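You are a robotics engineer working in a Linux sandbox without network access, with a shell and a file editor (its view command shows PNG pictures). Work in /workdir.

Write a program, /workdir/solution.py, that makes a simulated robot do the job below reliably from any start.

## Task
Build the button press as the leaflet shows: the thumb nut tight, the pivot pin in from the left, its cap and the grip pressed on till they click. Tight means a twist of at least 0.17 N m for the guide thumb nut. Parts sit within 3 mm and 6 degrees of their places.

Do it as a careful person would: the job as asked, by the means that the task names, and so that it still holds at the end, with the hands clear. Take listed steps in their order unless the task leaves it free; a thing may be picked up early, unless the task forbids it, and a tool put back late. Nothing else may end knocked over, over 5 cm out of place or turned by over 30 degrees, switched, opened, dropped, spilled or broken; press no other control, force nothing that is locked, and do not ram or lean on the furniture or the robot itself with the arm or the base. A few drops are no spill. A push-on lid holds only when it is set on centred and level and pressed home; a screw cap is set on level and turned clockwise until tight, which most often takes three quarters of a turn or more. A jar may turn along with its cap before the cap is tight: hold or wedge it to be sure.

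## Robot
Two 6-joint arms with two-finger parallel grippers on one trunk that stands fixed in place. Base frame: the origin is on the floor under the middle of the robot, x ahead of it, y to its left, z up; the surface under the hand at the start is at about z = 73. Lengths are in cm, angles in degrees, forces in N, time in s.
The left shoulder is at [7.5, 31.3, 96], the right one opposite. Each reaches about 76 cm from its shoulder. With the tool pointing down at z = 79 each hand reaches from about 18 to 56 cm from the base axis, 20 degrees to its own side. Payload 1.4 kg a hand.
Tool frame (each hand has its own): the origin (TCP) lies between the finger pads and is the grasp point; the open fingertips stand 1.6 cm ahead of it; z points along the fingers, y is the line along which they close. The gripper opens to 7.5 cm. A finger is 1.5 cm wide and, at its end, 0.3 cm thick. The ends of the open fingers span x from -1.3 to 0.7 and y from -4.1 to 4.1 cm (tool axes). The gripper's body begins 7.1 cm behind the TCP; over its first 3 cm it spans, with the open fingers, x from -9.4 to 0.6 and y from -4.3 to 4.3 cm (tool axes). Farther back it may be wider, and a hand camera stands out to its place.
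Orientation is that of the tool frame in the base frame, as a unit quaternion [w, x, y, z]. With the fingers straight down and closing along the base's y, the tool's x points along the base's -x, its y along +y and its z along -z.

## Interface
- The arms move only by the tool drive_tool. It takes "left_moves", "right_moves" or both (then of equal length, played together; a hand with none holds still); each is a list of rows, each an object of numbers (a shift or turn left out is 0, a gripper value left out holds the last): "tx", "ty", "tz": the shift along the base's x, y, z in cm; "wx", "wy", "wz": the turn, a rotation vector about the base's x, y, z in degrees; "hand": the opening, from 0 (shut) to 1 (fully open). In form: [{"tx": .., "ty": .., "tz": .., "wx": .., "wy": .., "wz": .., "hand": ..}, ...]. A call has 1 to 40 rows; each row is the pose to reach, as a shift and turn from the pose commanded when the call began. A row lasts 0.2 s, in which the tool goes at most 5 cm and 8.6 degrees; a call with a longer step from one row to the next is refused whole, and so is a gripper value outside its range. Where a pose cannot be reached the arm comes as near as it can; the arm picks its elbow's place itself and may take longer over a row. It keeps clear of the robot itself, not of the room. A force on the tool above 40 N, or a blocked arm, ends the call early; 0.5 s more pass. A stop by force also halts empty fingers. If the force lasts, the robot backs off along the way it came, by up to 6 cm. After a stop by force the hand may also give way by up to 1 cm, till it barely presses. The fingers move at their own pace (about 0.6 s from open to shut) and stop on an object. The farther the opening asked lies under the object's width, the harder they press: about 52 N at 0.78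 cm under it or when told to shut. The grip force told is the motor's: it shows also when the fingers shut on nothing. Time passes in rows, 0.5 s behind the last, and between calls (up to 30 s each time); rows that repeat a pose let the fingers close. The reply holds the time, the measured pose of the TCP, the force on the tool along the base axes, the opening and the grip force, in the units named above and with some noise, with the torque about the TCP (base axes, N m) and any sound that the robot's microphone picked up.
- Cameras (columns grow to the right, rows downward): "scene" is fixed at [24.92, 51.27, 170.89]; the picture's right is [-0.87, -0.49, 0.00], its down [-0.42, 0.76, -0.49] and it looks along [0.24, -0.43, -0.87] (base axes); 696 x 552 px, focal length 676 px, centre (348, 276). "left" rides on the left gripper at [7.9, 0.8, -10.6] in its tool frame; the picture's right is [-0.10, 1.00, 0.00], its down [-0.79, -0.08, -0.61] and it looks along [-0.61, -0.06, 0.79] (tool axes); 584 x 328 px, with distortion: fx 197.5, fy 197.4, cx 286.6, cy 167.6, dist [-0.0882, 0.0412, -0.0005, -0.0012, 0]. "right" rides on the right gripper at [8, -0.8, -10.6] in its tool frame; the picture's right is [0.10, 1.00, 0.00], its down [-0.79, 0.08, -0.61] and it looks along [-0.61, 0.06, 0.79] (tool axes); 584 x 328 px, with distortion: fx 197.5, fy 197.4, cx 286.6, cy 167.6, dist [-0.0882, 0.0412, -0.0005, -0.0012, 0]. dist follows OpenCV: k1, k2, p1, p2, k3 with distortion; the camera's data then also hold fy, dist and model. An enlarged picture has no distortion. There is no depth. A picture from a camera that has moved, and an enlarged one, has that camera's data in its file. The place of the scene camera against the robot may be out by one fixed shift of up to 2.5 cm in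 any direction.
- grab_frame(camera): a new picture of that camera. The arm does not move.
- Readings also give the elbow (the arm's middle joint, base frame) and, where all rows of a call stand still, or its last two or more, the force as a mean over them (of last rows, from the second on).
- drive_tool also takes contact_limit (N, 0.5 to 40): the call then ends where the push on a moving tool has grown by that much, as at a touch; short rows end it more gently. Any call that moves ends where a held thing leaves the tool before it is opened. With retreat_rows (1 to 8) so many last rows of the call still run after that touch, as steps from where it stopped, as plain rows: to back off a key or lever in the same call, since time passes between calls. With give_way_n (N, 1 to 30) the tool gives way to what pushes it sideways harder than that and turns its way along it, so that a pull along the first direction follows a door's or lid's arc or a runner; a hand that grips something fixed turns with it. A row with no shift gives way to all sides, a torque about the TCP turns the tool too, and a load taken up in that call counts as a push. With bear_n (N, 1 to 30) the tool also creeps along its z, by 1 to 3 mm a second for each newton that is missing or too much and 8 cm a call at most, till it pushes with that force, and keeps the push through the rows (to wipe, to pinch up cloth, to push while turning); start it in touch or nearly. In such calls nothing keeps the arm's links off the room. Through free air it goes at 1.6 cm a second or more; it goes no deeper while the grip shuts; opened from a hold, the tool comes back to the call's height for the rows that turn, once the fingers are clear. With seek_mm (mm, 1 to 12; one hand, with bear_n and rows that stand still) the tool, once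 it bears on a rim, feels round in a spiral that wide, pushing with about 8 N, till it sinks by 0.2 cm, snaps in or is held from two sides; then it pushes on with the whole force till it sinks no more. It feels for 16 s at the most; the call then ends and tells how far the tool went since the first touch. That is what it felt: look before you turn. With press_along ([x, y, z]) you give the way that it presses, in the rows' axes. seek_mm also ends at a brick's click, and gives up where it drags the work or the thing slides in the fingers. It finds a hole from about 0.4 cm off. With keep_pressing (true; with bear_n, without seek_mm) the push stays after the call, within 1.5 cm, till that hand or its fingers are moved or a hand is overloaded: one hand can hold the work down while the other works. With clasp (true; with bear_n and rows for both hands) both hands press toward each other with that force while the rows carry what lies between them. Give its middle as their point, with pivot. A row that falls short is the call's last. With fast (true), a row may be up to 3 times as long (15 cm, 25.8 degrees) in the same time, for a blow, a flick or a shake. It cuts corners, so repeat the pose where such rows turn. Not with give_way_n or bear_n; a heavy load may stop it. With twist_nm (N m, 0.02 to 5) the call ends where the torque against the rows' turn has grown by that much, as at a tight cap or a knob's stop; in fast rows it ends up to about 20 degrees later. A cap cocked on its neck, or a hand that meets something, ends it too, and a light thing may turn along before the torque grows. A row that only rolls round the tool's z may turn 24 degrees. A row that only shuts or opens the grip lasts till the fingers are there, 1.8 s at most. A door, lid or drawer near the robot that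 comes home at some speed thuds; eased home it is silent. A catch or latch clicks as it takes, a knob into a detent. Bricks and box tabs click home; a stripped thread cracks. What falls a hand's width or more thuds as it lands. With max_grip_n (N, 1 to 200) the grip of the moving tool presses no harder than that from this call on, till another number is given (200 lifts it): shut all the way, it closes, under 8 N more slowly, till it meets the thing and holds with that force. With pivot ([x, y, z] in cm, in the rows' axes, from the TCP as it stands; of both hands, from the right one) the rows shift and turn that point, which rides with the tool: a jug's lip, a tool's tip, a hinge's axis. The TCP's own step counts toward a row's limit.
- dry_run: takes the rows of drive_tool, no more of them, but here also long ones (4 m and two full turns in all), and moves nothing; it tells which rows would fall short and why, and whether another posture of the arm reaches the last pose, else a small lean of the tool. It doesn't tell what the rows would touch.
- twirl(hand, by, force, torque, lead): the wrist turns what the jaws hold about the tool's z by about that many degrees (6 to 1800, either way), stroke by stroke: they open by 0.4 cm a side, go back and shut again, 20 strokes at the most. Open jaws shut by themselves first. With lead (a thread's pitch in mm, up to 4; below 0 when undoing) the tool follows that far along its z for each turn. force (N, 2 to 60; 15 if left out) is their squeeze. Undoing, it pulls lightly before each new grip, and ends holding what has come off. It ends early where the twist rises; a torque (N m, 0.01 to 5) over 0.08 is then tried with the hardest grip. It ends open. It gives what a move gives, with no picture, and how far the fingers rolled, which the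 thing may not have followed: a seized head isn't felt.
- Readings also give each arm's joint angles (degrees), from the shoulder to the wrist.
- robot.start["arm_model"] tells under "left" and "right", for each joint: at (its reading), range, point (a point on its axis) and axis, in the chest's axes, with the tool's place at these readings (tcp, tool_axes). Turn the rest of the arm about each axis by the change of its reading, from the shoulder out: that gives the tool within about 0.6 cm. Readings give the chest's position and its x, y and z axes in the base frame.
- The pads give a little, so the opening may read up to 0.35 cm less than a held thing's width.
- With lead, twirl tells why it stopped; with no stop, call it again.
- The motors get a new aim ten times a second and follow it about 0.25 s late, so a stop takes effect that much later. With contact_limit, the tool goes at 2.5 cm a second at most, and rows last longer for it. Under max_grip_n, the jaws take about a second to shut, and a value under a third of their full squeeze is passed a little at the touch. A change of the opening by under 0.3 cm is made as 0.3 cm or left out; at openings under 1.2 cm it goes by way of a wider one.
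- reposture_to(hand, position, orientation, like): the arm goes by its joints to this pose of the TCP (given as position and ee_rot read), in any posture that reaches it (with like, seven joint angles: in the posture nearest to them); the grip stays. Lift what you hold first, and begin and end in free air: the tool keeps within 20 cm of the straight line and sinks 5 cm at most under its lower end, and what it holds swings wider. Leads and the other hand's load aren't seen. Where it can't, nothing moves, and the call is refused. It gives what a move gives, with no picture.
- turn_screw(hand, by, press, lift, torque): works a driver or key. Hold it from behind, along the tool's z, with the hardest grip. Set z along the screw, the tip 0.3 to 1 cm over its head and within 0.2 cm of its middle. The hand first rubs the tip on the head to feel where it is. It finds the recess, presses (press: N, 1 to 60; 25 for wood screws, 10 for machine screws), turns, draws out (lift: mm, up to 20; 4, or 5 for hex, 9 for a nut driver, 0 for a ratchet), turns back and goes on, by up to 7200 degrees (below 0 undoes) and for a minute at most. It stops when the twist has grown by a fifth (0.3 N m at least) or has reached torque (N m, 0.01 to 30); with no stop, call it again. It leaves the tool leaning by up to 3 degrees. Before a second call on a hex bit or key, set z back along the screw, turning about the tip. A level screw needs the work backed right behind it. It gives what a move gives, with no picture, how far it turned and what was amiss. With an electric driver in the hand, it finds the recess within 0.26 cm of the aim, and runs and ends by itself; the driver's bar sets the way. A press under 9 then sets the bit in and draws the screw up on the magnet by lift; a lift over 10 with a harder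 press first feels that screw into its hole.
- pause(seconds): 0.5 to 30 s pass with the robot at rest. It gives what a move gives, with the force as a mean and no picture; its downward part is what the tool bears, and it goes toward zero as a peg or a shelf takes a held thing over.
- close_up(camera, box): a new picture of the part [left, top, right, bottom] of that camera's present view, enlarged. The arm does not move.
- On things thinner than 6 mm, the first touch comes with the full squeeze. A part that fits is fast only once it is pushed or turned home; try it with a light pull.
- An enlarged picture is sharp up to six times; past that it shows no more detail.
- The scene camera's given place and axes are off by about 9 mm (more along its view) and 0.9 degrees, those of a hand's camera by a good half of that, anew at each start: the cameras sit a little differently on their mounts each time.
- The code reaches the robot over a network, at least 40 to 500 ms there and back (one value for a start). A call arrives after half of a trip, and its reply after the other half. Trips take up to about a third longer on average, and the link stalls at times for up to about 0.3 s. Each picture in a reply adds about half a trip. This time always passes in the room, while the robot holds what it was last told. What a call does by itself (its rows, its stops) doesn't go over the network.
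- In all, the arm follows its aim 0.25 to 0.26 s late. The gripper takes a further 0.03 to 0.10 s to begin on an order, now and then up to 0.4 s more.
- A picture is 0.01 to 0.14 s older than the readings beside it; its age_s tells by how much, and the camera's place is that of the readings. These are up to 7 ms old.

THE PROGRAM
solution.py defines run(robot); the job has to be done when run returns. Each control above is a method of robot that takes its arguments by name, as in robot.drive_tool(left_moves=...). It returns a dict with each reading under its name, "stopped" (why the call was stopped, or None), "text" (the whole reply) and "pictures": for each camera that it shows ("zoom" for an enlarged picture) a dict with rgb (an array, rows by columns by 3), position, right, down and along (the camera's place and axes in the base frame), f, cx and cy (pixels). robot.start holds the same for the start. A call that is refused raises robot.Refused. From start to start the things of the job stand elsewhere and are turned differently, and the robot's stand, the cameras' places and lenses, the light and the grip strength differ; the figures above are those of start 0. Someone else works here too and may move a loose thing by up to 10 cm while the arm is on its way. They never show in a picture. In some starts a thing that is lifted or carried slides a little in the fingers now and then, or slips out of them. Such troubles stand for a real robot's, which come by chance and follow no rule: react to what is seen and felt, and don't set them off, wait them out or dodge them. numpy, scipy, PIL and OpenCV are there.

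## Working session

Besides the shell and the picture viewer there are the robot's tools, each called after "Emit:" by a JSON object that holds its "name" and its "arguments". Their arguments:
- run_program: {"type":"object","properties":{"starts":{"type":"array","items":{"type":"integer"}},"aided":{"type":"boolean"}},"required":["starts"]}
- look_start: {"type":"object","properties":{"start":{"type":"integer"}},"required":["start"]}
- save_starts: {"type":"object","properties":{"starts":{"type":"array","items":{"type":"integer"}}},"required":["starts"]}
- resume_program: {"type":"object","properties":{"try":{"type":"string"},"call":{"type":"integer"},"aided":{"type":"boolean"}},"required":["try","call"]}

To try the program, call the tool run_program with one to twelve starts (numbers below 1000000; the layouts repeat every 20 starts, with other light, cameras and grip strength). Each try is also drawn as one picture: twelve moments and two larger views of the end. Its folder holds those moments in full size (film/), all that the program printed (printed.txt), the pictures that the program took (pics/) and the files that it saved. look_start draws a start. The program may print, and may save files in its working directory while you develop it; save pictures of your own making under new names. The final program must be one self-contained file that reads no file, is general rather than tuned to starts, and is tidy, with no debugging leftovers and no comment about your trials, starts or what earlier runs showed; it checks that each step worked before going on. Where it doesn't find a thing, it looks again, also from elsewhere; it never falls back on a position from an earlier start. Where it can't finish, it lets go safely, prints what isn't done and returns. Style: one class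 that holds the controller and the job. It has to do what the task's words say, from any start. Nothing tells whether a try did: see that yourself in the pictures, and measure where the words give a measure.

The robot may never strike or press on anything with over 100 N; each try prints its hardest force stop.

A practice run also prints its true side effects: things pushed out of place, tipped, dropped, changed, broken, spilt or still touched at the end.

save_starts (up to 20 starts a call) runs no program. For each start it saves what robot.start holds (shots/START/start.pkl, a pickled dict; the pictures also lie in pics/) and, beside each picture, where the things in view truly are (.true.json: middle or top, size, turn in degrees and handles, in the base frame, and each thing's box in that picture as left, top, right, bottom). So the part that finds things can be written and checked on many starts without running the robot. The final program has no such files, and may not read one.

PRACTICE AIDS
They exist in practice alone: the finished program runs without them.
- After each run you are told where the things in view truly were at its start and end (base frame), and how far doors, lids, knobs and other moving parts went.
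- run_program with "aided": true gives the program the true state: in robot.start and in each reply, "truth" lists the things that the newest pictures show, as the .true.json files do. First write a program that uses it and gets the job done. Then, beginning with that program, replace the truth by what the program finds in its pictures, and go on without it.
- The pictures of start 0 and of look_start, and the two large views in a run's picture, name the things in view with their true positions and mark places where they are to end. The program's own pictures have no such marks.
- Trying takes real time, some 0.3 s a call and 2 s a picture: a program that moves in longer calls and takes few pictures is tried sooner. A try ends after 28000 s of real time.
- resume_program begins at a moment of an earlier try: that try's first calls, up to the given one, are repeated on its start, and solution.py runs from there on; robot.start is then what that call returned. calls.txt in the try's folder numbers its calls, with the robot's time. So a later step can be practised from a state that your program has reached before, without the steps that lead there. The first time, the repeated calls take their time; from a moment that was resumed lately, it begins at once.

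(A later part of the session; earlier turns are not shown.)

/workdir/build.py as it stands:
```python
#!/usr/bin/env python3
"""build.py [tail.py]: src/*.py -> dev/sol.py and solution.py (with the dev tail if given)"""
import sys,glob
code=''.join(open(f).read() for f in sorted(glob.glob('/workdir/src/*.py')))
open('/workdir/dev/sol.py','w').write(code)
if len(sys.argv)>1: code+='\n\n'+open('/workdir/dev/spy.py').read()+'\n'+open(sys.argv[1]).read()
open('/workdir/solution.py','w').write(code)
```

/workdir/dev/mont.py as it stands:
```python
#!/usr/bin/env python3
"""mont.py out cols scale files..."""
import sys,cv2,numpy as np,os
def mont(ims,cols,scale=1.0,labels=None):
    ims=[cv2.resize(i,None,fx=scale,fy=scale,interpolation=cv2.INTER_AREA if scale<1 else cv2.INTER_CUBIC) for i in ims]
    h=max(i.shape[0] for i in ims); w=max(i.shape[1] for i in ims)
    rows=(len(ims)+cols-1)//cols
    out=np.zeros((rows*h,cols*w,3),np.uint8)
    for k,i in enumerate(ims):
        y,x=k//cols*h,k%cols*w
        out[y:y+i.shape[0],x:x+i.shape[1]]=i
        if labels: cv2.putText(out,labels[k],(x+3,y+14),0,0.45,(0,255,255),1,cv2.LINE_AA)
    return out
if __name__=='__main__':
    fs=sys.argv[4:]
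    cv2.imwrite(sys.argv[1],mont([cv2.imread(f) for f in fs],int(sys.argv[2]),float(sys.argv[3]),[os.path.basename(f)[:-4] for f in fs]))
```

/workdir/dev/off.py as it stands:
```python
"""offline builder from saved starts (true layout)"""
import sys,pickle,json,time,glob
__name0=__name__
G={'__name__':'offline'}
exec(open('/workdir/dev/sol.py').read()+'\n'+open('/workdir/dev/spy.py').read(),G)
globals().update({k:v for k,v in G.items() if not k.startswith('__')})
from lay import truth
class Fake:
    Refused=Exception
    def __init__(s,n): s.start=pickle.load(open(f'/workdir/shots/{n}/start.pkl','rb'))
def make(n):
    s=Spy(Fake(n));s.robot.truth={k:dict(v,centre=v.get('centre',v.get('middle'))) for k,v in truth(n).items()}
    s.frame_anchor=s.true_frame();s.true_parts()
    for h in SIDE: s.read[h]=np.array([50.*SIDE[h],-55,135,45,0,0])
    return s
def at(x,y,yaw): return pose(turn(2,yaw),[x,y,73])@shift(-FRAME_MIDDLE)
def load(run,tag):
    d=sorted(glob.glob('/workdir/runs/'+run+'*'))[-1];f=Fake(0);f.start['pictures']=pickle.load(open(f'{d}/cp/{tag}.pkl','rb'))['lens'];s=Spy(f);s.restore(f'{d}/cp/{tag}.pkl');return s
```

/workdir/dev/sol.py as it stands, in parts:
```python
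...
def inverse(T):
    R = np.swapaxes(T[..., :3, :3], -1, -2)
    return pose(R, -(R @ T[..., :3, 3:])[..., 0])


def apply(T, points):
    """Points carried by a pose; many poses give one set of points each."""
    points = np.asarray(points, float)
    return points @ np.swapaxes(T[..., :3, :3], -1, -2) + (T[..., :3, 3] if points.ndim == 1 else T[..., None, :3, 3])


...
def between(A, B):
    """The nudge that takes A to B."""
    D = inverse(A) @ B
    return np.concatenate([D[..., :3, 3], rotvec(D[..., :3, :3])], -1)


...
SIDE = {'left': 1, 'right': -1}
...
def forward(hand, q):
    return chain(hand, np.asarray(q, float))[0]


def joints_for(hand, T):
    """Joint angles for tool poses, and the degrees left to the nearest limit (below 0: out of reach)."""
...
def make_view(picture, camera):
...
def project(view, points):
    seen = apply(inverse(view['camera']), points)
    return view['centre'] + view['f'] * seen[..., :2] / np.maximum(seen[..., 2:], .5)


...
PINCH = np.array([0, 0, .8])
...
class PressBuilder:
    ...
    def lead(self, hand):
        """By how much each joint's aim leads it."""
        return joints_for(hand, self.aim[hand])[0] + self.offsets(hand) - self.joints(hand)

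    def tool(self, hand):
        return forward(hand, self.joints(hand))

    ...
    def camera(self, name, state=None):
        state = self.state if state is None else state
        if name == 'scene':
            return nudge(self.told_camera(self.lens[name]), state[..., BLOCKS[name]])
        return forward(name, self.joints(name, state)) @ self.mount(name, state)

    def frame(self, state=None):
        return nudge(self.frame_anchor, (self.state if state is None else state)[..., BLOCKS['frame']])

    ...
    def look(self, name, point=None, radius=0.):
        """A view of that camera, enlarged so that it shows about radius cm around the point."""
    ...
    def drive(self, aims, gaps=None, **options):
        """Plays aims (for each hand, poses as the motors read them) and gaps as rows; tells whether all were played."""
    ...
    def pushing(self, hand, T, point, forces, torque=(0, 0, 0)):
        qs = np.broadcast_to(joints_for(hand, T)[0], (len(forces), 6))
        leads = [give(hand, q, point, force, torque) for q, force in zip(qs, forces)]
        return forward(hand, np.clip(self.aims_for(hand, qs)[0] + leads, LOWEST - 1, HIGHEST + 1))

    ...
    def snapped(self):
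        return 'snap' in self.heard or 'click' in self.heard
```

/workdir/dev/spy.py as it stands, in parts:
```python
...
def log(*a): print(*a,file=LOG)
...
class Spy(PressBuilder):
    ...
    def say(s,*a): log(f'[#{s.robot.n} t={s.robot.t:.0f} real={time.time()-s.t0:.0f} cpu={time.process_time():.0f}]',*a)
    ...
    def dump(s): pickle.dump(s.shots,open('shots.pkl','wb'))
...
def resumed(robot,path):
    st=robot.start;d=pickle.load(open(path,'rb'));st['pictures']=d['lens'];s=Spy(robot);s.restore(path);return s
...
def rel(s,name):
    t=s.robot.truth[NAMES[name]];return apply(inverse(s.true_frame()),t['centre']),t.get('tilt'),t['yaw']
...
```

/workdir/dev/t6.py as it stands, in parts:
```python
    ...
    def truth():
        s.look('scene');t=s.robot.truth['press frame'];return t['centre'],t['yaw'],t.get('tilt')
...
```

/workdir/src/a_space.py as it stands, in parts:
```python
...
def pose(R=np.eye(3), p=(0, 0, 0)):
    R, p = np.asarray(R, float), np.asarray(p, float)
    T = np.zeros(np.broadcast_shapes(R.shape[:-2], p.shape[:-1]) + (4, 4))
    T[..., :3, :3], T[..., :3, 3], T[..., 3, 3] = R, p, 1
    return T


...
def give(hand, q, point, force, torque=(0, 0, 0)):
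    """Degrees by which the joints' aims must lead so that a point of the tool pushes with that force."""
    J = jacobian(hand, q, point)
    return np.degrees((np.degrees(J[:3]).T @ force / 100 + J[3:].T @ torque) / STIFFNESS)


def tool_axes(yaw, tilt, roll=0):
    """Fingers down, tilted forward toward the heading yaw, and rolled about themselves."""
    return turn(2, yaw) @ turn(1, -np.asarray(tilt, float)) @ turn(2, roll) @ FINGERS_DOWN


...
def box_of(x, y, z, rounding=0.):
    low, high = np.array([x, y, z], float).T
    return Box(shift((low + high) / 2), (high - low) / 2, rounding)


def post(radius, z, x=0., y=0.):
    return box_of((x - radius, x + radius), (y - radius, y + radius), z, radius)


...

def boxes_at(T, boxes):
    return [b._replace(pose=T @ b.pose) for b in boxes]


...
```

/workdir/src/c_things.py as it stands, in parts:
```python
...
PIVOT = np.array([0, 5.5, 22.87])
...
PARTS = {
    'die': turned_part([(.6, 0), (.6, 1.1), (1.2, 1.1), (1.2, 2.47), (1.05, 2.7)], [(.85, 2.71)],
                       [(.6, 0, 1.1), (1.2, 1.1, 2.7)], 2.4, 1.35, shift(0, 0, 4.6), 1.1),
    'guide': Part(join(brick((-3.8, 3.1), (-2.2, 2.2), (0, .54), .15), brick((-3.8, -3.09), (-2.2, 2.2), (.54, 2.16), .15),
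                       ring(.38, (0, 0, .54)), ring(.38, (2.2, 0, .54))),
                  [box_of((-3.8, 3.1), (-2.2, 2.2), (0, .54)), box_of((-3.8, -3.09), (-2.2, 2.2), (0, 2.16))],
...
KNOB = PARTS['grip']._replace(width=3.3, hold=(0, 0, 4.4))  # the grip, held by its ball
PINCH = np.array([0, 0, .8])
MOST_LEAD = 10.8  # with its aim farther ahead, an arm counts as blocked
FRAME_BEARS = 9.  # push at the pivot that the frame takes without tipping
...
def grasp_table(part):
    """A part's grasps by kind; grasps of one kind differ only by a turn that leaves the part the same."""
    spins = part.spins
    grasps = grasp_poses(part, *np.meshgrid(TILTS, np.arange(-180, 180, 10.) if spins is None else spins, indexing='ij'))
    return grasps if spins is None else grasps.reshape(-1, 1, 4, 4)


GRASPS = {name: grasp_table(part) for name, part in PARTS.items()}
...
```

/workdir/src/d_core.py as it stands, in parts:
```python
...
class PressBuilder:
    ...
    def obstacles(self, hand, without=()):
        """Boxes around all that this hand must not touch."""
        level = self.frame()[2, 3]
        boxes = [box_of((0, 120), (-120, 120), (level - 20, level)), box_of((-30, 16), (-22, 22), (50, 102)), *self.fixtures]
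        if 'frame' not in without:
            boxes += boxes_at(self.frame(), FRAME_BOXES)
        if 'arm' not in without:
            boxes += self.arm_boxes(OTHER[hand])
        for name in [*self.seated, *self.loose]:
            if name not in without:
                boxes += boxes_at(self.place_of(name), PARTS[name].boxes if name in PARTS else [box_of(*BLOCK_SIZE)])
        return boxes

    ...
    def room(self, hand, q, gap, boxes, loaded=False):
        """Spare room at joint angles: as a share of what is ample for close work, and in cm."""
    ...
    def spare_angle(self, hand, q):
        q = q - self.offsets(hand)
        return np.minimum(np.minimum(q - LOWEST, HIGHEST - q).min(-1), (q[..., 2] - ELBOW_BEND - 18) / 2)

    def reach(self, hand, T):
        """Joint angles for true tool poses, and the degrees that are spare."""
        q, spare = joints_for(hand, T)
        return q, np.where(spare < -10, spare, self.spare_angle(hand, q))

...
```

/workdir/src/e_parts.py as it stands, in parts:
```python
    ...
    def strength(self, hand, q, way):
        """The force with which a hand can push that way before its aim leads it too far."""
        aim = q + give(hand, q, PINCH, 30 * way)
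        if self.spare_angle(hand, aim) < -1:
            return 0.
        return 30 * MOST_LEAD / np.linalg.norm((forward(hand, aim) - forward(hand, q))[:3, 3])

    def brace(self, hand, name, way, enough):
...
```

```bash
cd /workdir; cat > dev/t15.py <<'E'
def run(robot):
    s=resumed(robot,'/workdir/runs/033_start3/cp/braced.pkl');way=s.frame()[:3,1];h,o='right','left'
    def go(F,H):
        F,H=np.atleast_1d(F),np.atleast_1d(H)
        ok=s.drive({h:s.pushing(h,s.tool(h),PINCH,np.outer(F,way)),o:s.pushing(o,s.tool(o),PINCH,np.outer(-H,way))})
        R=s.frame()[:3,:3].T
        log(F[-1],H[-1],len(F),*[f"{k[0]} at {apply(inverse(s.frame()),s.tool(k)[:3,3])} lead {s.lead(k).round(1)} {np.linalg.norm(between(s.aim[k],forward(k,s.read[k])).reshape(2,3),axis=1).round(1)} ft {(R@s.reply[k+'_ft_force']).round()}" for k in SIDE])
        return ok
    try:
        go(np.linspace(0,16,8),np.linspace(0,11,8))
        for F in (19,21,23,25,27,29,31,33,35,37,39):
            if not go(F,F-7) or s.snapped(): break
        else: go(np.linspace(F,0,8),np.linspace(F-7,0,8))
        s.look('scene',apply(s.frame(),(0,-3,20)),16);s.say(rel(s,'grip'),rel(s,'lever'),s.heard)
    finally: s.dump()
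E
python build.py dev/t15.py
```

```text
(no output)
```

Emit:
{"name": "resume_program", "arguments": {"try": "033_start3", "call": 510, "aided": true}}

```text
start 3: the program ran to its end; ended at 601 s after 6 calls; force stops 0; side effects: press pivot is still touched; press grip is still touched; picture: runs/034_start3/film.png
truly, at the start (base frame, cm): press frame middle [49.3, -12.7, 85.1], turned -87.0 degrees; lower die middle [45.3, 7.1, 76.4], turned -87.0 degrees; guide bush middle [34.0, 21.4, 74.8], turned -100.0 degrees; return spring middle [29.9, -4.2, 74.2], turned 41.0 degrees; press ram middle [52.9, 21.7, 78.0], turned 144.0 degrees; press lever middle [34.8, -25.6, 74.0], turned -2.0 degrees; pivot pin middle [45.1, 12.6, 77.0], turned -87.0 degrees; edge guide middle [39.9, -54.3, 74.1], turned -12.0 degrees; pivot cap middle [49.3, -30.1, 73.8], turned 38.0 degrees; lever grip middle [56.9, -38.7, 74.4], turned 19.0 degrees; guide thumb nut middle [32.7, -42.9, 73.9], turned -13.0 degrees; pink coat button middle [56.2, 48.2, 74.2], turned 146.0 degrees; die block middle [45.1, 12.6, 74.6], turned -87.0 degrees; blue coat button middle [56.3, 52.5, 74.2], turned -82.0 degrees; black coat button middle [60.5, 48.1, 74.2], turned 12.0 degrees; teal coat button middle [60.3, 52.4, 74.2], turned -28.0 degrees
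truly, at the end (base frame, cm): press frame middle [49.3, -12.7, 85.1], turned -87.0 degrees; lower die middle [45.3, 7.1, 76.4], turned -87.0 degrees; guide bush middle [44.9, -11.1, 89.5], turned -102.0 degrees; return spring middle [44.9, -11.1, 92.5], turned -3.0 degrees; press ram middle [44.9, -11.1, 89.7], turned 104.0 degrees; press lever middle [43.0, -11.1, 95.7], turned -89.0 degrees; pivot pin middle [50.6, -10.8, 95.8], turned 2.0 degrees; edge guide middle [45.2, -17.4, 79.8], turned -87.0 degrees; pivot cap middle [50.7, -13.9, 95.7], turned 4.0 degrees; lever grip middle [33.8, -11.3, 95.6], turned 92.0 degrees; guide thumb nut middle [34.9, -44.4, 74.3], turned 53.0 degrees; die block middle [45.1, 12.6, 74.6], turned -87.0 degrees; leaflet middle [77.5, 7.7, 86.3], turned -99.0 degrees
```

```bash
cd /workdir; cat runs/034_start3/log.txt | cut -c1-330
```

```text
16.0 11.0 8 l at [-3.4   4.74 23.1 ] lead [-2.6  0.4  1.2  2.2 -5.9  0.9] [4.7 9.1] ft [-4.  6.  1.] r at [  0.8  -11.85  22.81] lead [-3.6  2.1 -5.1 -3.2 -0.9  7.6] [ 4.3 13.7] ft [ -1. -15.  -0.]
19 12 1 l at [-3.32  4.67 23.12] lead [-3.1  0.6  1.2  2.4 -6.9  1.4] [ 5.6 10.7] ft [-5.  6.  1.] r at [  0.81 -11.76  22.81] lead [-4.1  1.  -4.1 -8.7 -2.9  4.7] [ 5.2 16.8] ft [ -0. -17.   1.]
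21 14 1 l at [-3.23  4.64 23.11] lead [-3.7  0.5  1.5  2.9 -8.1  1.4] [ 6.6 12.6] ft [-7.  6. -0.] r at [  0.81 -11.72  22.8 ] lead [-4.4  1.  -4.5 -9.6 -4.1  4.7] [ 5.8 18.7] ft [  3. -15.  -0.]
23 16 1 l at [-3.13  4.57 23.09] lead [-4.2  0.5  1.7  3.5 -9.6  1.7] [ 7.7 14.8] ft [-6. 10.  2.] r at [  0.82 -11.68  22.76] lead [ -4.6   0.6  -4.  -12.9  -5.2   2.8] [ 6.5 20.4] ft [  3. -17.  -0.]
   ! #515 drive_tool stopped in row 1 (left hand): the arm was blocked; the commanded pose is now the measured one ['stopped in row 1 (left hand): the arm was blocked; the commanded pose is now the measured one']
25 18 1 l at [-3.71  4.92 23.13] lead [-0.1  0.1  0.1 -0.2 -0.  -0.1] [0. 0.] ft [-1. -0.  0.] r at [  0.83 -11.94  22.95] lead [ 0.1  0.2  0.1 -0.   0.2 -0.2] [0. 0.] ft [ 1.  2. -0.]
[#516 t=601 real=15 cpu=0] (array([ -0.46, -11.26,  22.6 ]), 91, 92.0) (array([-0.18, -1.96, 22.7 ]), 90, -89.0) 
```

```bash
cd /workdir; cat > dev/t15.py <<'E'
def run(robot):
    s=resumed(robot,'/workdir/runs/033_start3/cp/braced.pkl');way=s.frame()[:3,1];h,o='right','left'
    def rep(tag):
        R=s.frame()[:3,:3].T
        log(tag,*[f"{k[0]} lead {(joints_for(k,s.aim[k])[0]-s.read[k]).round(2)} {np.linalg.norm(between(s.aim[k],forward(k,s.read[k])).reshape(2,3),axis=1).round(1)} ft {(R@s.reply[k+'_ft_force']).round()}" for k in SIDE])
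    def go(F,H):
        F,H=np.atleast_1d(F),np.atleast_1d(H)
        ok=s.drive({h:s.pushing(h,s.tool(h),PINCH,np.outer(F,way)),o:s.pushing(o,s.tool(o),PINCH,np.outer(-H,way))});rep(F[-1]);return ok
    try:
        for scale in (1,.5):
            go(np.linspace(0,16,8),np.linspace(0,11,8));base=joints_for(o,s.aim[o])[0]-s.read[o]
            for L in (8,9,9.5,10,10.5,11,11.3,11.6,12,13,14,15,16,18):
                d=base/abs(base[4])*L;d[:4]*=scale
                ok=s.drive({o:forward(o,s.read[o]+d)[None].repeat(3,0)});rep((L,d.round(1)))
                if not ok: break
            s.drive({h:forward(h,s.read[h])[None]})
    finally: s.dump()
E
python build.py dev/t15.py
```

```text
(no output)
```

Emit:
{"name": "resume_program", "arguments": {"try": "033_start3", "call": 510}}

```text
start 3: the program ran to its end; ended at 622 s after 23 calls; force stops 0; side effects: press pivot is still touched; press grip is still touched; picture: runs/035_start3/film.png
truly, at the start (base frame, cm): press frame middle [49.3, -12.7, 85.1], turned -87.0 degrees; lower die middle [45.3, 7.1, 76.4], turned -87.0 degrees; guide bush middle [34.0, 21.4, 74.8], turned -100.0 degrees; return spring middle [29.9, -4.2, 74.2], turned 41.0 degrees; press ram middle [52.9, 21.7, 78.0], turned 144.0 degrees; press lever middle [34.8, -25.6, 74.0], turned -2.0 degrees; pivot pin middle [45.1, 12.6, 77.0], turned -87.0 degrees; edge guide middle [39.9, -54.3, 74.1], turned -12.0 degrees; pivot cap middle [49.3, -30.1, 73.8], turned 38.0 degrees; lever grip middle [56.9, -38.7, 74.4], turned 19.0 degrees; guide thumb nut middle [32.7, -42.9, 73.9], turned -13.0 degrees; pink coat button middle [56.2, 48.2, 74.2], turned 146.0 degrees; die block middle [45.1, 12.6, 74.6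], turned -87.0 degrees; blue coat button middle [56.3, 52.5, 74.2], turned -82.0 degrees; black coat button middle [60.5, 48.1, 74.2], turned 12.0 degrees; teal coat button middle [60.3, 52.4, 74.2], turned -28.0 degrees
truly, at the end (base frame, cm): press frame middle [47.1, -13.6, 85.7], turned -96.0 degrees; lower die middle [45.3, 7.1, 76.4], turned -87.0 degrees; guide bush middle [42.8, -11.4, 89.8], turned -110.0 degrees; press ram middle [42.7, -11.4, 90.0], turned 96.0 degrees; press lever middle [40.4, -10.8, 96.3], turned -98.0 degrees; pivot pin middle [47.9, -11.5, 96.4], turned -4.0 degrees; edge guide middle [42.8, -17.8, 80.2], turned -95.0 degrees; pivot cap middle [47.7, -14.6, 96.4], turned -6.0 degrees; lever grip middle [30.2, -9.4, 96.1], turned 80.0 degrees; guide thumb nut middle [34.9, -44.4, 74.3], turned 53.0 degrees; die block middle [45.1, 12.6, 74.6], turned -87.0 degrees; leaflet middle [77.5, 7.7, 86.3], turned -99.0 degrees
```

```bash
cd /workdir; cat runs/035_start3/log.txt | cut -c1-170
```

```text
16.0 l lead [-2.45  0.37  1.13  2.33 -5.8   0.85] [4.8 9.1] ft [-4.  5.  2.] r lead [-3.47  2.12 -5.42 -1.88 -1.03  8.14] [ 4.3 13.6] ft [ -2. -14.  -0.]
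(8, array([-3.4,  0.5,  1.6,  3.2, -8. ,  1.2])) l lead [-3.23  0.5   1.59  3.19 -7.91  1.08] [ 6.4 12.3] ft [-6.  7.  2.] r lead [-3.46  2.3  -5.69 -1.16 -1.01  8.7 ] [ 
(9, array([-3.8,  0.6,  1.7,  3.6, -9. ,  1.3])) l lead [-3.78  0.46  1.81  3.73 -8.91  1.23] [ 7.3 14.1] ft [-5.  9.  2.] r lead [-3.47  2.14 -5.42 -1.81 -1.02  8.07] [ 
(9.5, array([-4. ,  0.6,  1.8,  3.8, -9.5,  1.4])) l lead [-4.    0.61  1.87  3.77 -9.43  1.32] [ 7.7 14.8] ft [-4.  9.  1.] r lead [-3.45  2.11 -5.37 -1.98 -1.03  7.92] 
(10, array([ -4.2,   0.6,   1.9,   4. , -10. ,   1.5])) l lead [-4.17  0.65  1.87  4.06 -9.97  1.39] [ 8.1 15.6] ft [-6. 10.  2.] r lead [-3.43  2.26 -5.71 -1.04 -1.1   8
   ! #516 drive_tool stopped in row 3 (left hand): the arm was blocked; the commanded pose is now the measured one ['stopped in row 3 (left hand): the arm was blocked; th
(10.5, array([ -4.4,   0.7,   2. ,   4.2, -10.5,   1.5])) l lead [ 0. -0.  0.  0. -0.  0.] [0. 0.] ft [-1.  0.  1.] r lead [-3.65  1.91 -5.51 -3.29 -1.56  7.98] [ 4.7 15.
   ! #518 drive_tool None ['right hand out of reach, approached as far as the arm can: row 1 (row 1: joint 5 at its end (1 is at the shoulder); short by 0.6 cm and 2.0 de
16.0 l lead [-2.99  0.33  0.9   2.6  -6.    0.94] [5.2 9.8] ft [-4. -3.  1.] r lead [-4.14  1.48 -6.8   4.41 -6.61 12.06] [ 5.5 15.9] ft [9. 9. 1.]
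(8, array([-2. ,  0.2,  0.6,  1.7, -8. ,  1.3])) l lead [-2.74  0.23  0.6   1.72 -6.04  0.99] [4.8 9.2] ft [-5. -6.  2.] r lead [-4.12  1.43 -6.76  4.2  -6.63 12.01] [ 5.
(9, array([-2.2,  0.2,  0.7,  1.9, -9. ,  1.4])) l lead [-2.75  0.23  0.58  2.19 -7.19  1.16] [ 5.2 10.4] ft [-6. -7.  2.] r lead [-4.11  1.45 -6.93  4.84 -6.58 12.58] [ 
(9.5, array([-2.4,  0.3,  0.7,  2.1, -9.5,  1.5])) l lead [-2.94  0.33  0.65  2.17 -7.41  0.64] [ 5.4 10.8] ft [-6. -6.  2.] r lead [-4.13  1.47 -7.    5.04 -6.57 12.73] 
(10, array([ -2.5,   0.3,   0.8,   2.2, -10. ,   1.6])) l lead [-3.07  0.37  0.76  2.13 -7.7   0.96] [ 5.7 11.3] ft [-3. -4.  2.] r lead [-4.13  1.46 -7.01  5.   -6.57 12
(10.5, array([ -2.6,   0.3,   0.8,   2.3, -10.5,   1.6])) l lead [-3.33  0.34  0.79  2.33 -8.17  0.92] [ 6.1 12. ] ft [-0.  1. -0.] r lead [-4.15  1.5  -7.11  5.21 -6.56 
(11, array([ -2.7,   0.3,   0.8,   2.4, -11. ,   1.7])) l lead [-3.44  0.32  0.76  2.6  -8.62  1.06] [ 6.4 12.7] ft [0. 4. 1.] r lead [-4.19  1.4  -6.76  4.08 -6.64 12.1 
(11.3, array([ -2.8,   0.3,   0.9,   2.4, -11.3,   1.8])) l lead [-3.63  0.32  0.79  2.65 -8.64  0.62] [ 6.5 12.8] ft [ 2.  3. -0.] r lead [-4.17  1.43 -6.8   3.96 -6.65 
(11.6, array([ -2.9,   0.3,   0.9,   2.5, -11.6,   1.8])) l lead [-3.33  0.39  0.87  2.46 -8.86  1.35] [ 6.4 12.9] ft [7. 7. 2.] r lead [-4.97  1.48 -7.43  5.39 -6.79 13.
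(12, array([ -3. ,   0.3,   0.9,   2.6, -12. ,   1.9])) l lead [ -3.54   0.34   1.01   2.51 -10.03   1.3 ] [ 6.9 14.2] ft [ 8. 10.  0.] r lead [-5.09  1.45 -7.17  4.19 -6
(13, array([ -3.2,   0.4,   1. ,   2.8, -13. ,   2. ])) l lead [ -3.57   0.37   1.04   2.78 -11.49   1.5 ] [ 7.4 15.8] ft [ 7. 10.  0.] r lead [-5.2   1.47 -7.55  5.23 -7
(14, array([ -3.5,   0.4,   1.1,   3. , -14. ,   2.2])) l lead [ -4.05   0.39   1.03   3.31 -11.8    1.4 ] [ 8.  16.7] ft [ 9. 12.  0.] r lead [-5.36  1.54 -7.53  4.52 -7
(15, array([ -3.7,   0.4,   1.1,   3.2, -15. ,   2.4])) l lead [ -4.21   0.5    1.18   3.22 -12.52   1.33] [ 8.4 17.6] ft [ 8. 12. -1.] r lead [-5.65  1.46 -8.28  3.8  -7
(16, array([ -4. ,   0.4,   1.2,   3.5, -16. ,   2.5])) l lead [ -4.42   0.54   1.13   3.71 -13.78   1.67] [ 8.9 19.2] ft [ 8. 13. -0.] r lead [-5.8   1.5  -8.45  2.97 -7
(18, array([ -4.5,   0.5,   1.4,   3.9, -18. ,   2.8])) l lead [ -5.21   0.86   1.3    3.61 -15.02   1.28] [10.  21.2] ft [10. 16. -4.] r lead [-6.03  1.47 -8.7   3.25 -7
   ! #533 drive_tool None ['right hand out of reach, approached as far as the arm can: row 1 (row 1: joint 5 at its end (1 is at the shoulder); short by 0.6 cm and 2.0 de
```

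```bash
cd /workdir; cat > dev/t15.py <<'E'
def run(robot):
    s=resumed(robot,'/workdir/runs/033_start3/cp/braced.pkl');way=s.frame()[:3,1];h,o='right','left';T0={k:s.tool(k) for k in SIDE}
    def rep(tag):
        R=s.frame()[:3,:3].T
        log(tag,*[f"{k[0]} at {apply(inverse(s.frame()),s.tool(k)[:3,3])} lead {(joints_for(k,s.aim[k])[0]-s.read[k]).round(1)} ft {(R@s.reply[k+'_ft_force']).round()}" for k in SIDE])
    def go(F,H):
        F,H=np.atleast_1d(F),np.atleast_1d(H)
        ok=s.drive({h:s.pushing(h,T0[h],PINCH,np.outer(F,way)),o:s.pushing(o,T0[o],PINCH,np.outer(-H,way))});rep(F[-1]);return ok
    try:
        for F in (26,30,34,38,42):
            go(np.linspace(0,F,5)[1:],np.linspace(0,F-6,5)[1:])
            go(np.linspace(F,0,4)[1:],np.linspace(F-6,0,4)[1:])
            s.look('scene',apply(s.frame(),(0,-3,20)),16);s.say(rel(s,'grip'),rel(s,'lever'),s.heard,s.robot.truth['press frame'])
            if s.snapped(): break
    finally: s.dump()
E
python build.py dev/t15.py
```

```text
(no output)
```

Emit:
{"name": "resume_program", "arguments": {"try": "033_start3", "call": 510, "aided": true}}

```text
start 3: the program ran to its end; ended at 601 s after 6 calls; force stops 0; side effects: press pivot is still touched; press grip is still touched; picture: runs/036_start3/film.png
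truly, at the start (base frame, cm): press frame middle [49.3, -12.7, 85.1], turned -87.0 degrees; lower die middle [45.3, 7.1, 76.4], turned -87.0 degrees; guide bush middle [34.0, 21.4, 74.8], turned -100.0 degrees; return spring middle [29.9, -4.2, 74.2], turned 41.0 degrees; press ram middle [52.9, 21.7, 78.0], turned 144.0 degrees; press lever middle [34.8, -25.6, 74.0], turned -2.0 degrees; pivot pin middle [45.1, 12.6, 77.0], turned -87.0 degrees; edge guide middle [39.9, -54.3, 74.1], turned -12.0 degrees; pivot cap middle [49.3, -30.1, 73.8], turned 38.0 degrees; lever grip middle [56.9, -38.7, 74.4], turned 19.0 degrees; guide thumb nut middle [32.7, -42.9, 73.9], turned -13.0 degrees; pink coat button middle [56.2, 48.2, 74.2], turned 146.0 degrees; die block middle [45.1, 12.6, 74.6], turned -87.0 degrees; blue coat button middle [56.3, 52.5, 74.2], turned -82.0 degrees; black coat button middle [60.5, 48.1, 74.2], turned 12.0 degrees; teal coat button middle [60.3, 52.4, 74.2], turned -28.0 degrees
truly, at the end (base frame, cm): press frame middle [49.3, -12.7, 85.1], turned -87.0 degrees; lower die middle [45.3, 7.1, 76.4], turned -87.0 degrees; guide bush middle [44.9, -11.1, 89.5], turned -102.0 degrees; return spring middle [44.9, -11.1, 92.5], turned -3.0 degrees; press ram middle [44.9, -11.1, 89.7], turned 104.0 degrees; press lever middle [43.0, -11.3, 95.7], turned -88.0 degrees; pivot pin middle [50.6, -10.8, 95.8], turned 2.0 degrees; edge guide middle [45.2, -17.4, 79.8], turned -87.0 degrees; pivot cap middle [50.7, -13.9, 95.8], turned 3.0 degrees; lever grip middle [34.0, -11.7, 95.5], turned 95.0 degrees; die block middle [45.1, 12.6, 74.6], turned -87.0 degrees; leaflet middle [77.5, 7.7, 86.3], turned -99.0 degrees
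```

```bash
cd /workdir; cat runs/036_start3/log.txt | cut -c1-250
```

```text
26.0 l at [-3.05  4.5  23.16] lead [ -4.7   0.2   2.2   4.9 -11.1   1.5] ft [-8. 11.  2.] r at [  0.88 -11.72  22.82] lead [-4.5  1.9 -6.6 -8.9 -1.8  7.1] ft [ -3. -22.  -2.]
0.0 l at [-3.64  4.83 23.25] lead [ 0.6 -0.4  0.3 -0.2  1.6  0.1] ft [ 0. -1.  1.] r at [  0.63 -11.9   22.67] lead [-1.6  2.6 -2.8  6.3 -0.5  7.5] ft [ 1. -1. -0.]
[#513 t=597 real=6 cpu=1] (array([ -0.45, -11.06,  22.5 ]), 91, 93.0) (array([-0.18, -1.96, 22.7 ]), 91, -89.0)  {'name': 'press frame', 'centre': [49.3, -12.7, 85.1], 'size': [21.5, 20.5, 24.2], 'yaw': -87.0, 'tilt': 0, 'foot_top_z': [73.0, 97.1]}
   ! #514 drive_tool stopped in row 4 (left hand): the arm was blocked; the commanded pose is now the measured one ['heard: snap', 'stopped in row 4 (left hand): the arm was blocked; the commanded pose is now the measured one']
30.0 l at [-3.74  4.9  23.11] lead [ 0.  0.  0. -0.  0.  0.] ft [-0.  1. -0.] r at [  0.96 -11.64  22.88] lead [ 0. -0.  0.  0.  0. -0.] ft [ 1. -1. -1.]
0.0 l at [-3.95  5.2  23.04] lead [-0.   0.4  0.1 -0.4  1.4 -0.6] ft [-7. -6.  3.] r at [  1.34 -11.7   22.86] lead [-0.5 -0.3 -0.7 -0.2  1.   1.7] ft [-2. -0. -3.]
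[#516 t=601 real=14 cpu=1] (array([ -0.05, -10.98,  22.5 ]), 91, 95.0) (array([ 0.02, -1.97, 22.7 ]), 91, -88.0) heard: snap {'name': 'press frame', 'centre': [49.3, -12.7, 85.1], 'size': [21.5, 20.5, 24.2], 'yaw': -87.0, 'tilt': 0, 'foot_top_z': [73
```

```bash
cd /workdir; python - <<'E'
import cv2,glob,sys
sys.path.insert(0,'dev')
from mont import mont
fs=sorted(glob.glob('runs/036_start3/film/*.png'));print(len(fs),cv2.imread(fs[0]).shape)
ims=[cv2.imread(f'shots/{n}/pics/000_scene.png') if glob.glob(f'shots/{n}/pics/000_scene.png') else None for n in (3,7,14,17)]
print(glob.glob('shots/3/*'),glob.glob('shots/3/pics/*'))
E
```

```text
12 (400, 640, 3)
['shots/3/start.pkl', 'shots/3/pics'] ['shots/3/pics/000_scene.png', 'shots/3/pics/000_left.json', 'shots/3/pics/000_left.png', 'shots/3/pics/000_scene.json', 'shots/3/pics/000_scene.true.json', 'shots/3/pics/000_right.true.json', 'shots/3/pics/000_right.png', 'shots/3/pics/000_left.true.json', 'shots/3/pics/000_right.json']
```

View /workdir/runs/036_start3/film.png

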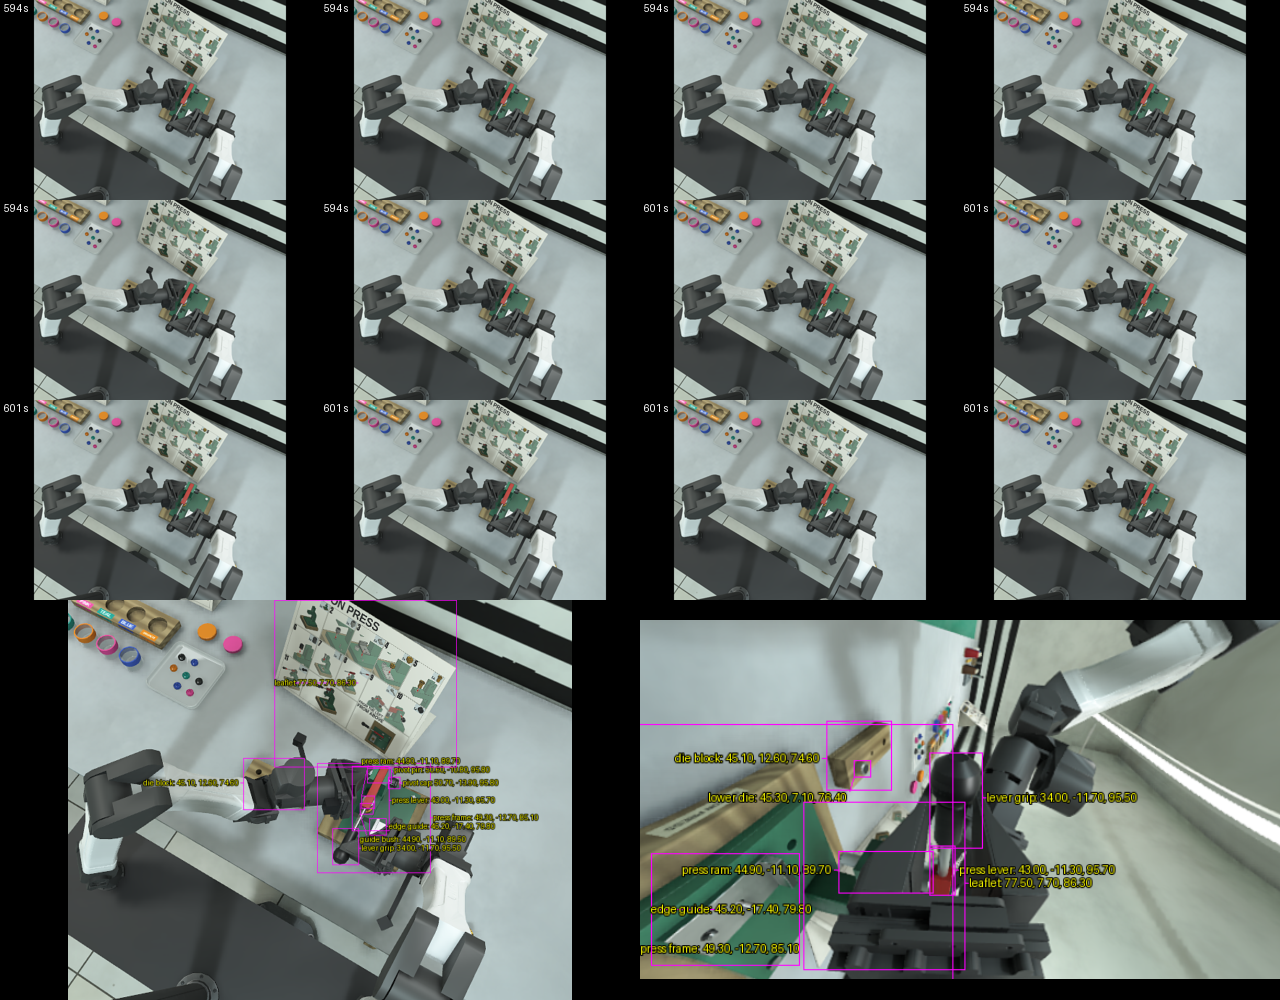

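```bash
cd /workdir; cat > /tmp/g.py <<'E'
import sys;sys.path.insert(0,'/workdir/dev')
from off import *
from mont import mont
ims=[]
for n in (1,3,7,12,14,17):
    s=make(n);p=s.lens['scene'];v=make_view(p,s.camera('scene'));im=np.ascontiguousarray(p['rgb'][...,::-1])
    def line(a,b,c): cv2.line(im,*[tuple(int(k) for k in project(v,np.array(x,float))) for x in (a,b)],c,1)
    for x in (0,10,15): line((x,-40,89.3),(x,40,89.3),(0,255,255))
    for y in (-30,0,30): line((-5,y,89.3),(15,y,89.3),(0,255,0))
    line((30,-60,73),(30,60,73),(255,0,255))
    ims.append(im)
cv2.imwrite('/tmp/a.png',mont(ims,3,.75,[str(i) for i in (1,3,7,12,14,17)]))
E
python /tmp/g.py
```

```text
(no output)
```

View /tmp/a.png

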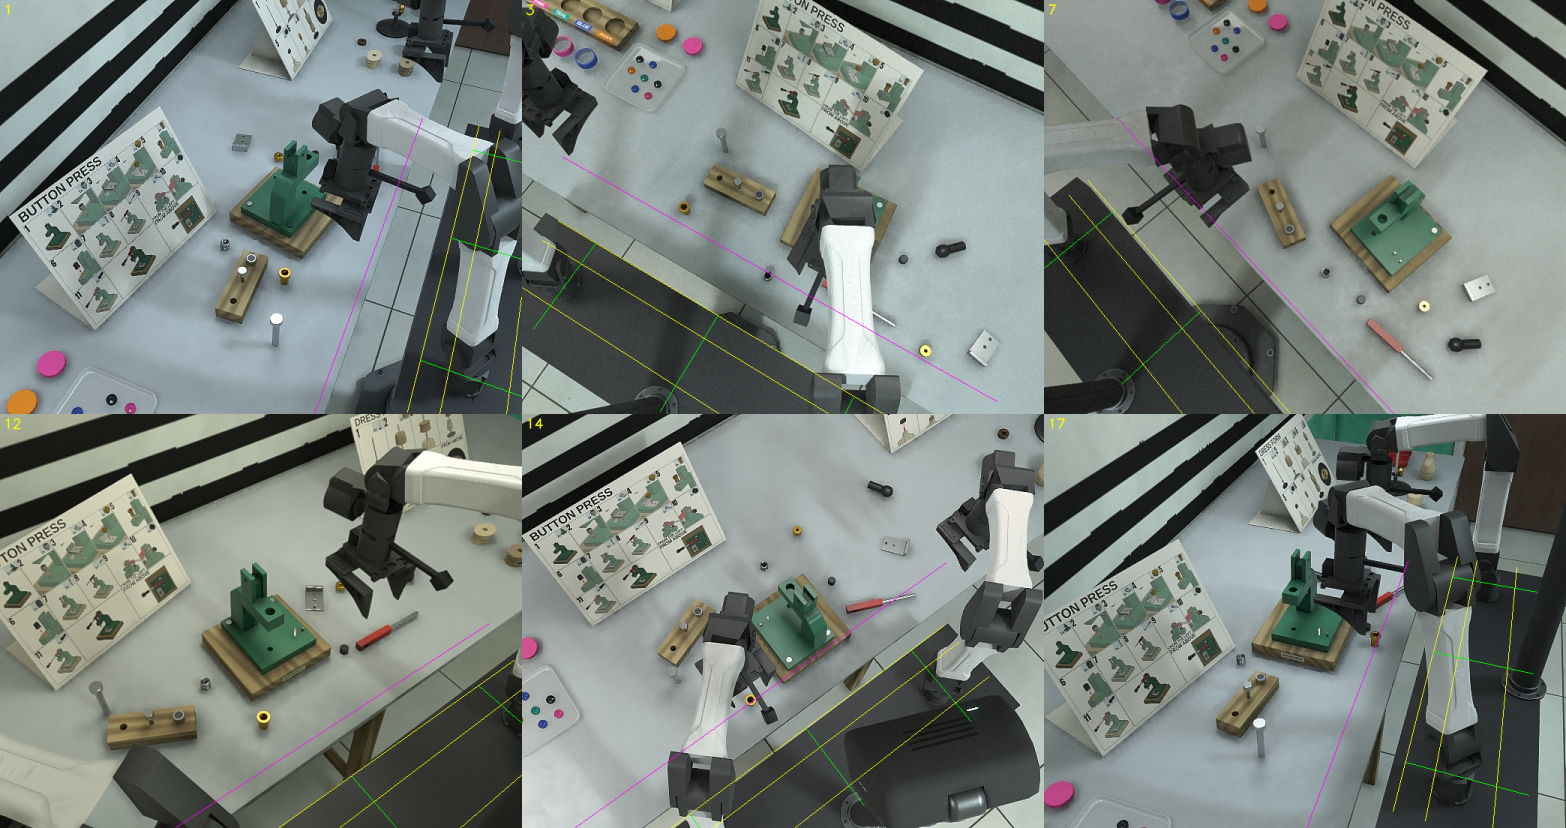

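```bash
cd /workdir; cat /tmp/fm.py /tmp/map.py
```

```text
import sys;sys.path.insert(0,'/workdir/dev')
from off import *
s=make(3);s.loose={};s.seated={k:p.seat for k,p in PARTS.items()}
PARTS['knob']=PARTS['grip']._replace(width=3.3,hold=(0,0,4.5));GRASPS['knob']=grasp_table('knob')
def best(hand,name,T,force,skip,top=1):
    G=GRASPS[name].reshape(-1,4,4);q,sp=s.reach(hand,T@G);ok=sp>4;G,q=G[ok],q[ok]
    if not len(G): return [(0,None,0)]
    sh=s.room(hand,q,PARTS[name].width+.8,s.obstacles(hand,[skip,'arm']))[0];G,q=G[sh>0],q[sh>0]
    out=[]
    for g,qq in zip(G,q):
        a=qq+give(hand,qq,(0,0,.8),30*force);d=np.linalg.norm(forward(hand,a)[:3,3]-forward(hand,qq)[:3,3])
        if ((a>LOWEST-1)&(a<HIGHEST+1)).all(): out.append((30*11/d,qq,angle(g[:3,2],-Z)))
    return sorted(out,key=lambda r:-r[0])[:top] or [(0,None,0)]
if __name__=='__main__':
  for yaw in (-105,-90,-75,-60,-45,-20,0):
    print('yaw',yaw,' (cap R, pin L | knob R, pinbrace L, lever L | knob L, capbrace R)')
    for x in (43,47,51,55):
        row=''
        for y in (-16,-10,-4):
            s.frame_anchor=F=at(x,y,yaw);fx,fy=F[:3,0],F[:3,1];P=lambda n:F@PARTS[n].seat
            v=[best('right','cap',P('cap'),-fx,'cap'),best('left','pin',P('pin'),fx,'pin'),best('right','knob',P('grip'),fy,'grip'),best('left','pin',P('pin'),-fy,'pin'),best('left','lever',P('lever'),-fy,'lever'),best('left','knob',P('grip'),fy,'grip'),best('right','cap',P('cap'),-fy,'cap')]
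            row+='   ({},{}) {:2.0f} {:2.0f}|{:2.0f} {:2.0f} {:2.0f}|{:2.0f} {:2.0f}'.format(x,y,*[min(99,a[0][0]) for a in v])
        print(row)
import sys;sys.path.insert(0,'/workdir/dev')
from off import *
s=make(8);s.loose={};s.frame_anchor=at(70,40,-90)
TAKE={}
for name in PARTS:
    best=np.inf
    for p in ((38,-30),(45,-30),(52,-30),(60,-30)):
        for a in (range(0,360,30) if name in('guide','lever','grip') else [0]):
            best=np.minimum(best,s.options('right',name,shift(*p,73+(1.2 if name=='pin' else 0))@resting(name,turn(2,a)))[0])
    TAKE[name]=best;tl=np.repeat(TILTS,len(best)//len(TILTS))
    if len(sys.argv)<2: print(name,' '.join(f'{t:.0f}:{c:.1f}' for t,c in zip(tl,best) if 0.15<c<9),'| ok',tl[best<.15].min(),tl[best<.15].max())
def longest(ok):
    r=b=0
    for o in np.r_[ok,ok]: r=r+1 if o else 0;b=max(b,r)
    return b*10
def score(x,y,yaw):
    s.frame_anchor=at(x,y,yaw);s.seated={};out=[]
    for name in PARTS:
        k=np.flatnonzero(np.isfinite(TAKE[name]));T=s.frame()@PARTS[name].seat
        hands={'pin':['left'],'cap':['right']}.get(name,SIDE)
        out.append(min((s.options(h,name,T,True,k)[0]+TAKE[name][k]).min() for h in hands))
        if name=='nut': run=max(longest(row<1.5) for h in SIDE for row in s.costs(h,name,T,GRASPS[name][k[::2]],True))
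        s.seated[name]=PARTS[name].seat
    return np.array(out),run
if len(sys.argv)>1:
  for yaw in map(int,sys.argv[1:]):
    print('yaw',yaw)
    for x in (52,49,46,43,40):
        row=[]
        for y in (10,4,-2,-8,-14,-20):
            c,run=score(x,y,yaw);i=c.argmax();row.append(f'{list(PARTS)[i][:4]:>4}{min(c[i],9.9):4.1f}/{min(c.sum(),9.9):3.1f}/{run:3d}')
        print(x,' '.join(row),flush=True)
```

```bash
cd /workdir; python - <<'E'
import re
p='src/d_core.py';t=open(p).read()
t=t.replace("boxes = [box_of((0, 120), (-120, 120), (level - 20, level)), box_of((-30, 16), (-22, 22), (50, 102)), *self.fixtures]","boxes = [box_of((0, 120), (-120, 120), (level - 20, level)), *TRUNK, *self.fixtures]")
open(p,'w').write(t)
p='src/a_space.py';t=open(p).read()
t=t.replace("def boxes_at(T, boxes):","TRUNK = [box_of((-30, 16), (-44, 44), (50, 90.5)), post(6, (90, 170), -5), box_of((-20, 12), (-14, 14), (135, 170))]\n\n\ndef boxes_at(T, boxes):")
open(p,'w').write(t)
p='src/c_things.py';t=open(p).read()
t=t.replace("MOST_LEAD = 10.8  # with its aim farther ahead, an arm counts as blocked","MOST_LEAD = 9.6  # degrees; with a joint's aim farther ahead, the arm counts as blocked")
open(p,'w').write(t)
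p='src/e_parts.py';t=open(p).read()
t=t.replace("""        aim = q + give(hand, q, PINCH, 30 * way)
        if self.spare_angle(hand, aim) < -1:
            return 0.
        return 30 * MOST_LEAD / np.linalg.norm((forward(hand, aim) - forward(hand, q))[:3, 3])
""","""        lead = give(hand, q, PINCH, 30 * way)
        return 30 * MOST_LEAD / np.abs(lead).max() if self.spare_angle(hand, q + lead) > -1 else 0.
""")
open(p,'w').write(t)
E
python build.py; cat > /tmp/fm.py <<'E'
import sys;sys.path.insert(0,'/workdir/dev')
from off import *
s=make(3);s.loose={};s.seated={k:p.seat for k,p in PARTS.items()}
def best(hand,tools,gap,way,skip):
    tools=tools.reshape(-1,4,4);q,sp=s.reach(hand,tools);ok=sp>4;q=q[ok]
    if not len(q): return 0,None
    q=q[s.room(hand,q,gap,s.obstacles(hand,[*skip,'arm']))[0]>0.1]
    if not len(q): return 0,None
    st=[s.strength(hand,k,way) for k in q];return min(99,max(st)),q[np.argmax(st)]
KG=grasp_table(KNOB)
def down(p):
    R=tool_axes(*np.meshgrid(np.arange(-180,180,20.),np.arange(-20,21,10.)));return pose(R,np.array(p)+.4*Z-1.6*R[...,2])
def squeeze():
    R=tool_axes(*np.meshgrid([90.,-90],np.arange(-90,91,10.)));return pose(R,PIVOT+.15*X-.8*R[...,2])
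if __name__=='__main__':
  for yaw in (-105,-90,-80,-70,-60,-45):
    print('yaw',yaw,' (knob R, knob L | down L, down R | cap R, pin L | squeeze L R)')
    for x in (43,47,51,55):
        row=''
        for y in (-16,-10,-4):
            s.frame_anchor=F=at(x,y,yaw);fx,fy=F[:3,0],F[:3,1];P=lambda n:F@PARTS[n].seat
            v=[best('right',P('grip')@KG,4.2,fy,['grip']),best('left',P('grip')@KG,4.2,fy,['grip']),best('left',F@down((-7,-4.3,3.5)),0,-Z,[]),best('right',F@down((10.5,-4.9,3.5)),0,-Z,[]),
               best('right',P('cap')@GRASPS['cap'],2.8,-fx,['cap']),best('left',P('pin')@GRASPS['pin'],2.8,fx,['pin'])]+[best(h,F@squeeze(),7.5,Z,['pin','cap']) for h in SIDE]
            row+='   ({},{}) {:2.0f} {:2.0f}|{:2.0f} {:2.0f}|{:2.0f} {:2.0f}|{:2.0f} {:2.0f}'.format(x,y,*[a[0] for a in v])
        print(row)
E
python /tmp/fm.py
```

```text
yaw -105  (knob R, knob L | down L, down R | cap R, pin L | squeeze L R)
   (43,-16) 35 41|30 54|40 27| 0 34   (43,-10) 44 49|33 49|42 28|16 32   (43,-4) 37 49|37 44|44 29|22 30
   (47,-16) 52 42|28 47|36 25| 0 31   (47,-10) 42 51|31 44|38 26|15 29   (47,-4) 36 66|34 40|39 27|21 28
   (51,-16) 50 43|27 41|33 24| 0 28   (51,-10) 41 53|29 39|34 24| 0 26   (51,-4) 35 69|31 36|35 25|14 20
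   (55,-16) 48 45|17 37|30 22| 0 23   (55,-10) 40 55|27 35|31 23| 0 18   (55,-4) 34 73|29 33|32 23| 0  0
yaw -90  (knob R, knob L | down L, down R | cap R, pin L | squeeze L R)
   (43,-16) 36 30|23 51|35 35| 0 34   (43,-10) 35 35|33 48|35 35|20 32   (43,-4) 48 42|37 44|35 35|26 30
   (47,-16) 50 30|24 45|32 32| 0 31   (47,-10) 62 35|31 43|32 32| 0 29   (47,-4) 48 42|34 39|32 32|18 24
   (51,-16) 77 30|27 39|29 29| 0 29   (51,-10) 62 35|29 38|29 29| 0 22   (51,-4) 48 42|32 36|29 29|17 16
   (55,-16) 83 30|17 35|27 27| 0 20   (55,-10) 62 35|27 34|27 27| 0 15   (55,-4) 48 42|29 33|27 27| 0 15
yaw -80  (knob R, knob L | down L, down R | cap R, pin L | squeeze L R)
   (43,-16) 50 27|24 49|33 45| 0 34   (43,-10) 52 30|23 46|33 44| 0 32   (43,-4) 56 35|23 43|32 42|28 30
   (47,-16) 35 26|23 43|30 40| 0 31   (47,-10) 76 30|23 41|30 39| 0 30   (47,-4) 66 35|24 39|29 38|21 21
   (51,-16) 34 26|23 38|28 36| 0 29   (51,-10) 81 30|23 37|27 35| 0 20   (51,-4) 69 34|32 35|27 34| 0 21
   (55,-16) 50 26| 0 34|26 32| 0 20   (55,-10) 70 29|25 33|25 32| 0 20   (55,-4) 71 33|30 32|25 31| 0 14
yaw -70  (knob R, knob L | down L, down R | cap R, pin L | squeeze L R)
   (43,-16) 31 25|17 46|33 66| 0 34   (43,-10) 36 28|18 44|31 60| 0 32   (43,-4) 38 31|24 41|30 55|28 30
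   (47,-16) 23 24|17 40|30 56| 0 31   (47,-10) 31 27|24 39|29 51| 0 30   (47,-4) 65 30|23 37|28 48|25 20
   (51,-16) 22 24|25 36|28 48| 0 29   (51,-10) 32 26|24 35|27 45| 0 20   (51,-4) 59 29|23 34|26 42| 0 20
   (55,-16) 31 23|17 33|26 43| 0 19   (55,-10) 53 26|24 32|25 40| 0 20   (55,-4) 58 29|23 31|24 38| 0 14
yaw -60  (knob R, knob L | down L, down R | cap R, pin L | squeeze L R)
   (43,-16) 35 24|18 43|30 67| 0 35   (43,-10) 27 26|18 42|31 66| 0 32   (43,-4) 31 29|17 39|29 70|22 30
   (47,-16) 31 23| 0 38|31 74| 0 32   (47,-10) 25 25|17 37|29 73| 0 30   (47,-4) 28 28|17 36|27 68| 0 28
   (51,-16) 35 22|17 34|28 78| 0 29   (51,-10) 32 24|17 34|27 66| 0 20   (51,-4) 38 27|18 32|25 58| 0 19
   (55,-16) 59 21| 0 31|26 65| 0 20   (55,-10) 55 23|17 31|25 57| 0 20   (55,-4) 52 26|24 30|24 50| 0 13
yaw -45  (knob R, knob L | down L, down R | cap R, pin L | squeeze L R)
   (43,-16) 92 13|17 39|24 64| 0 35   (43,-10) 47 22|17 38|30 59| 0 33   (43,-4) 27 28|17 36|29 56| 0 30
   (47,-16) 77 13|17 35|24 66| 0 32   (47,-10) 54 19|17 34|24 62| 0 30   (47,-4) 44 26|17 33|28 61| 0 28
   (51,-16) 67 14| 0 32|24 71| 0 29   (51,-10) 76 18|17 31|24 66| 0 28   (51,-4) 59 25|17 30|26 64| 0 20
   (55,-16) 58 13| 0 29|20 76| 0 22   (55,-10) 72 19|17 29|20 72| 0 21   (55,-4) 71 24|18 28|20 70| 0 14
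```

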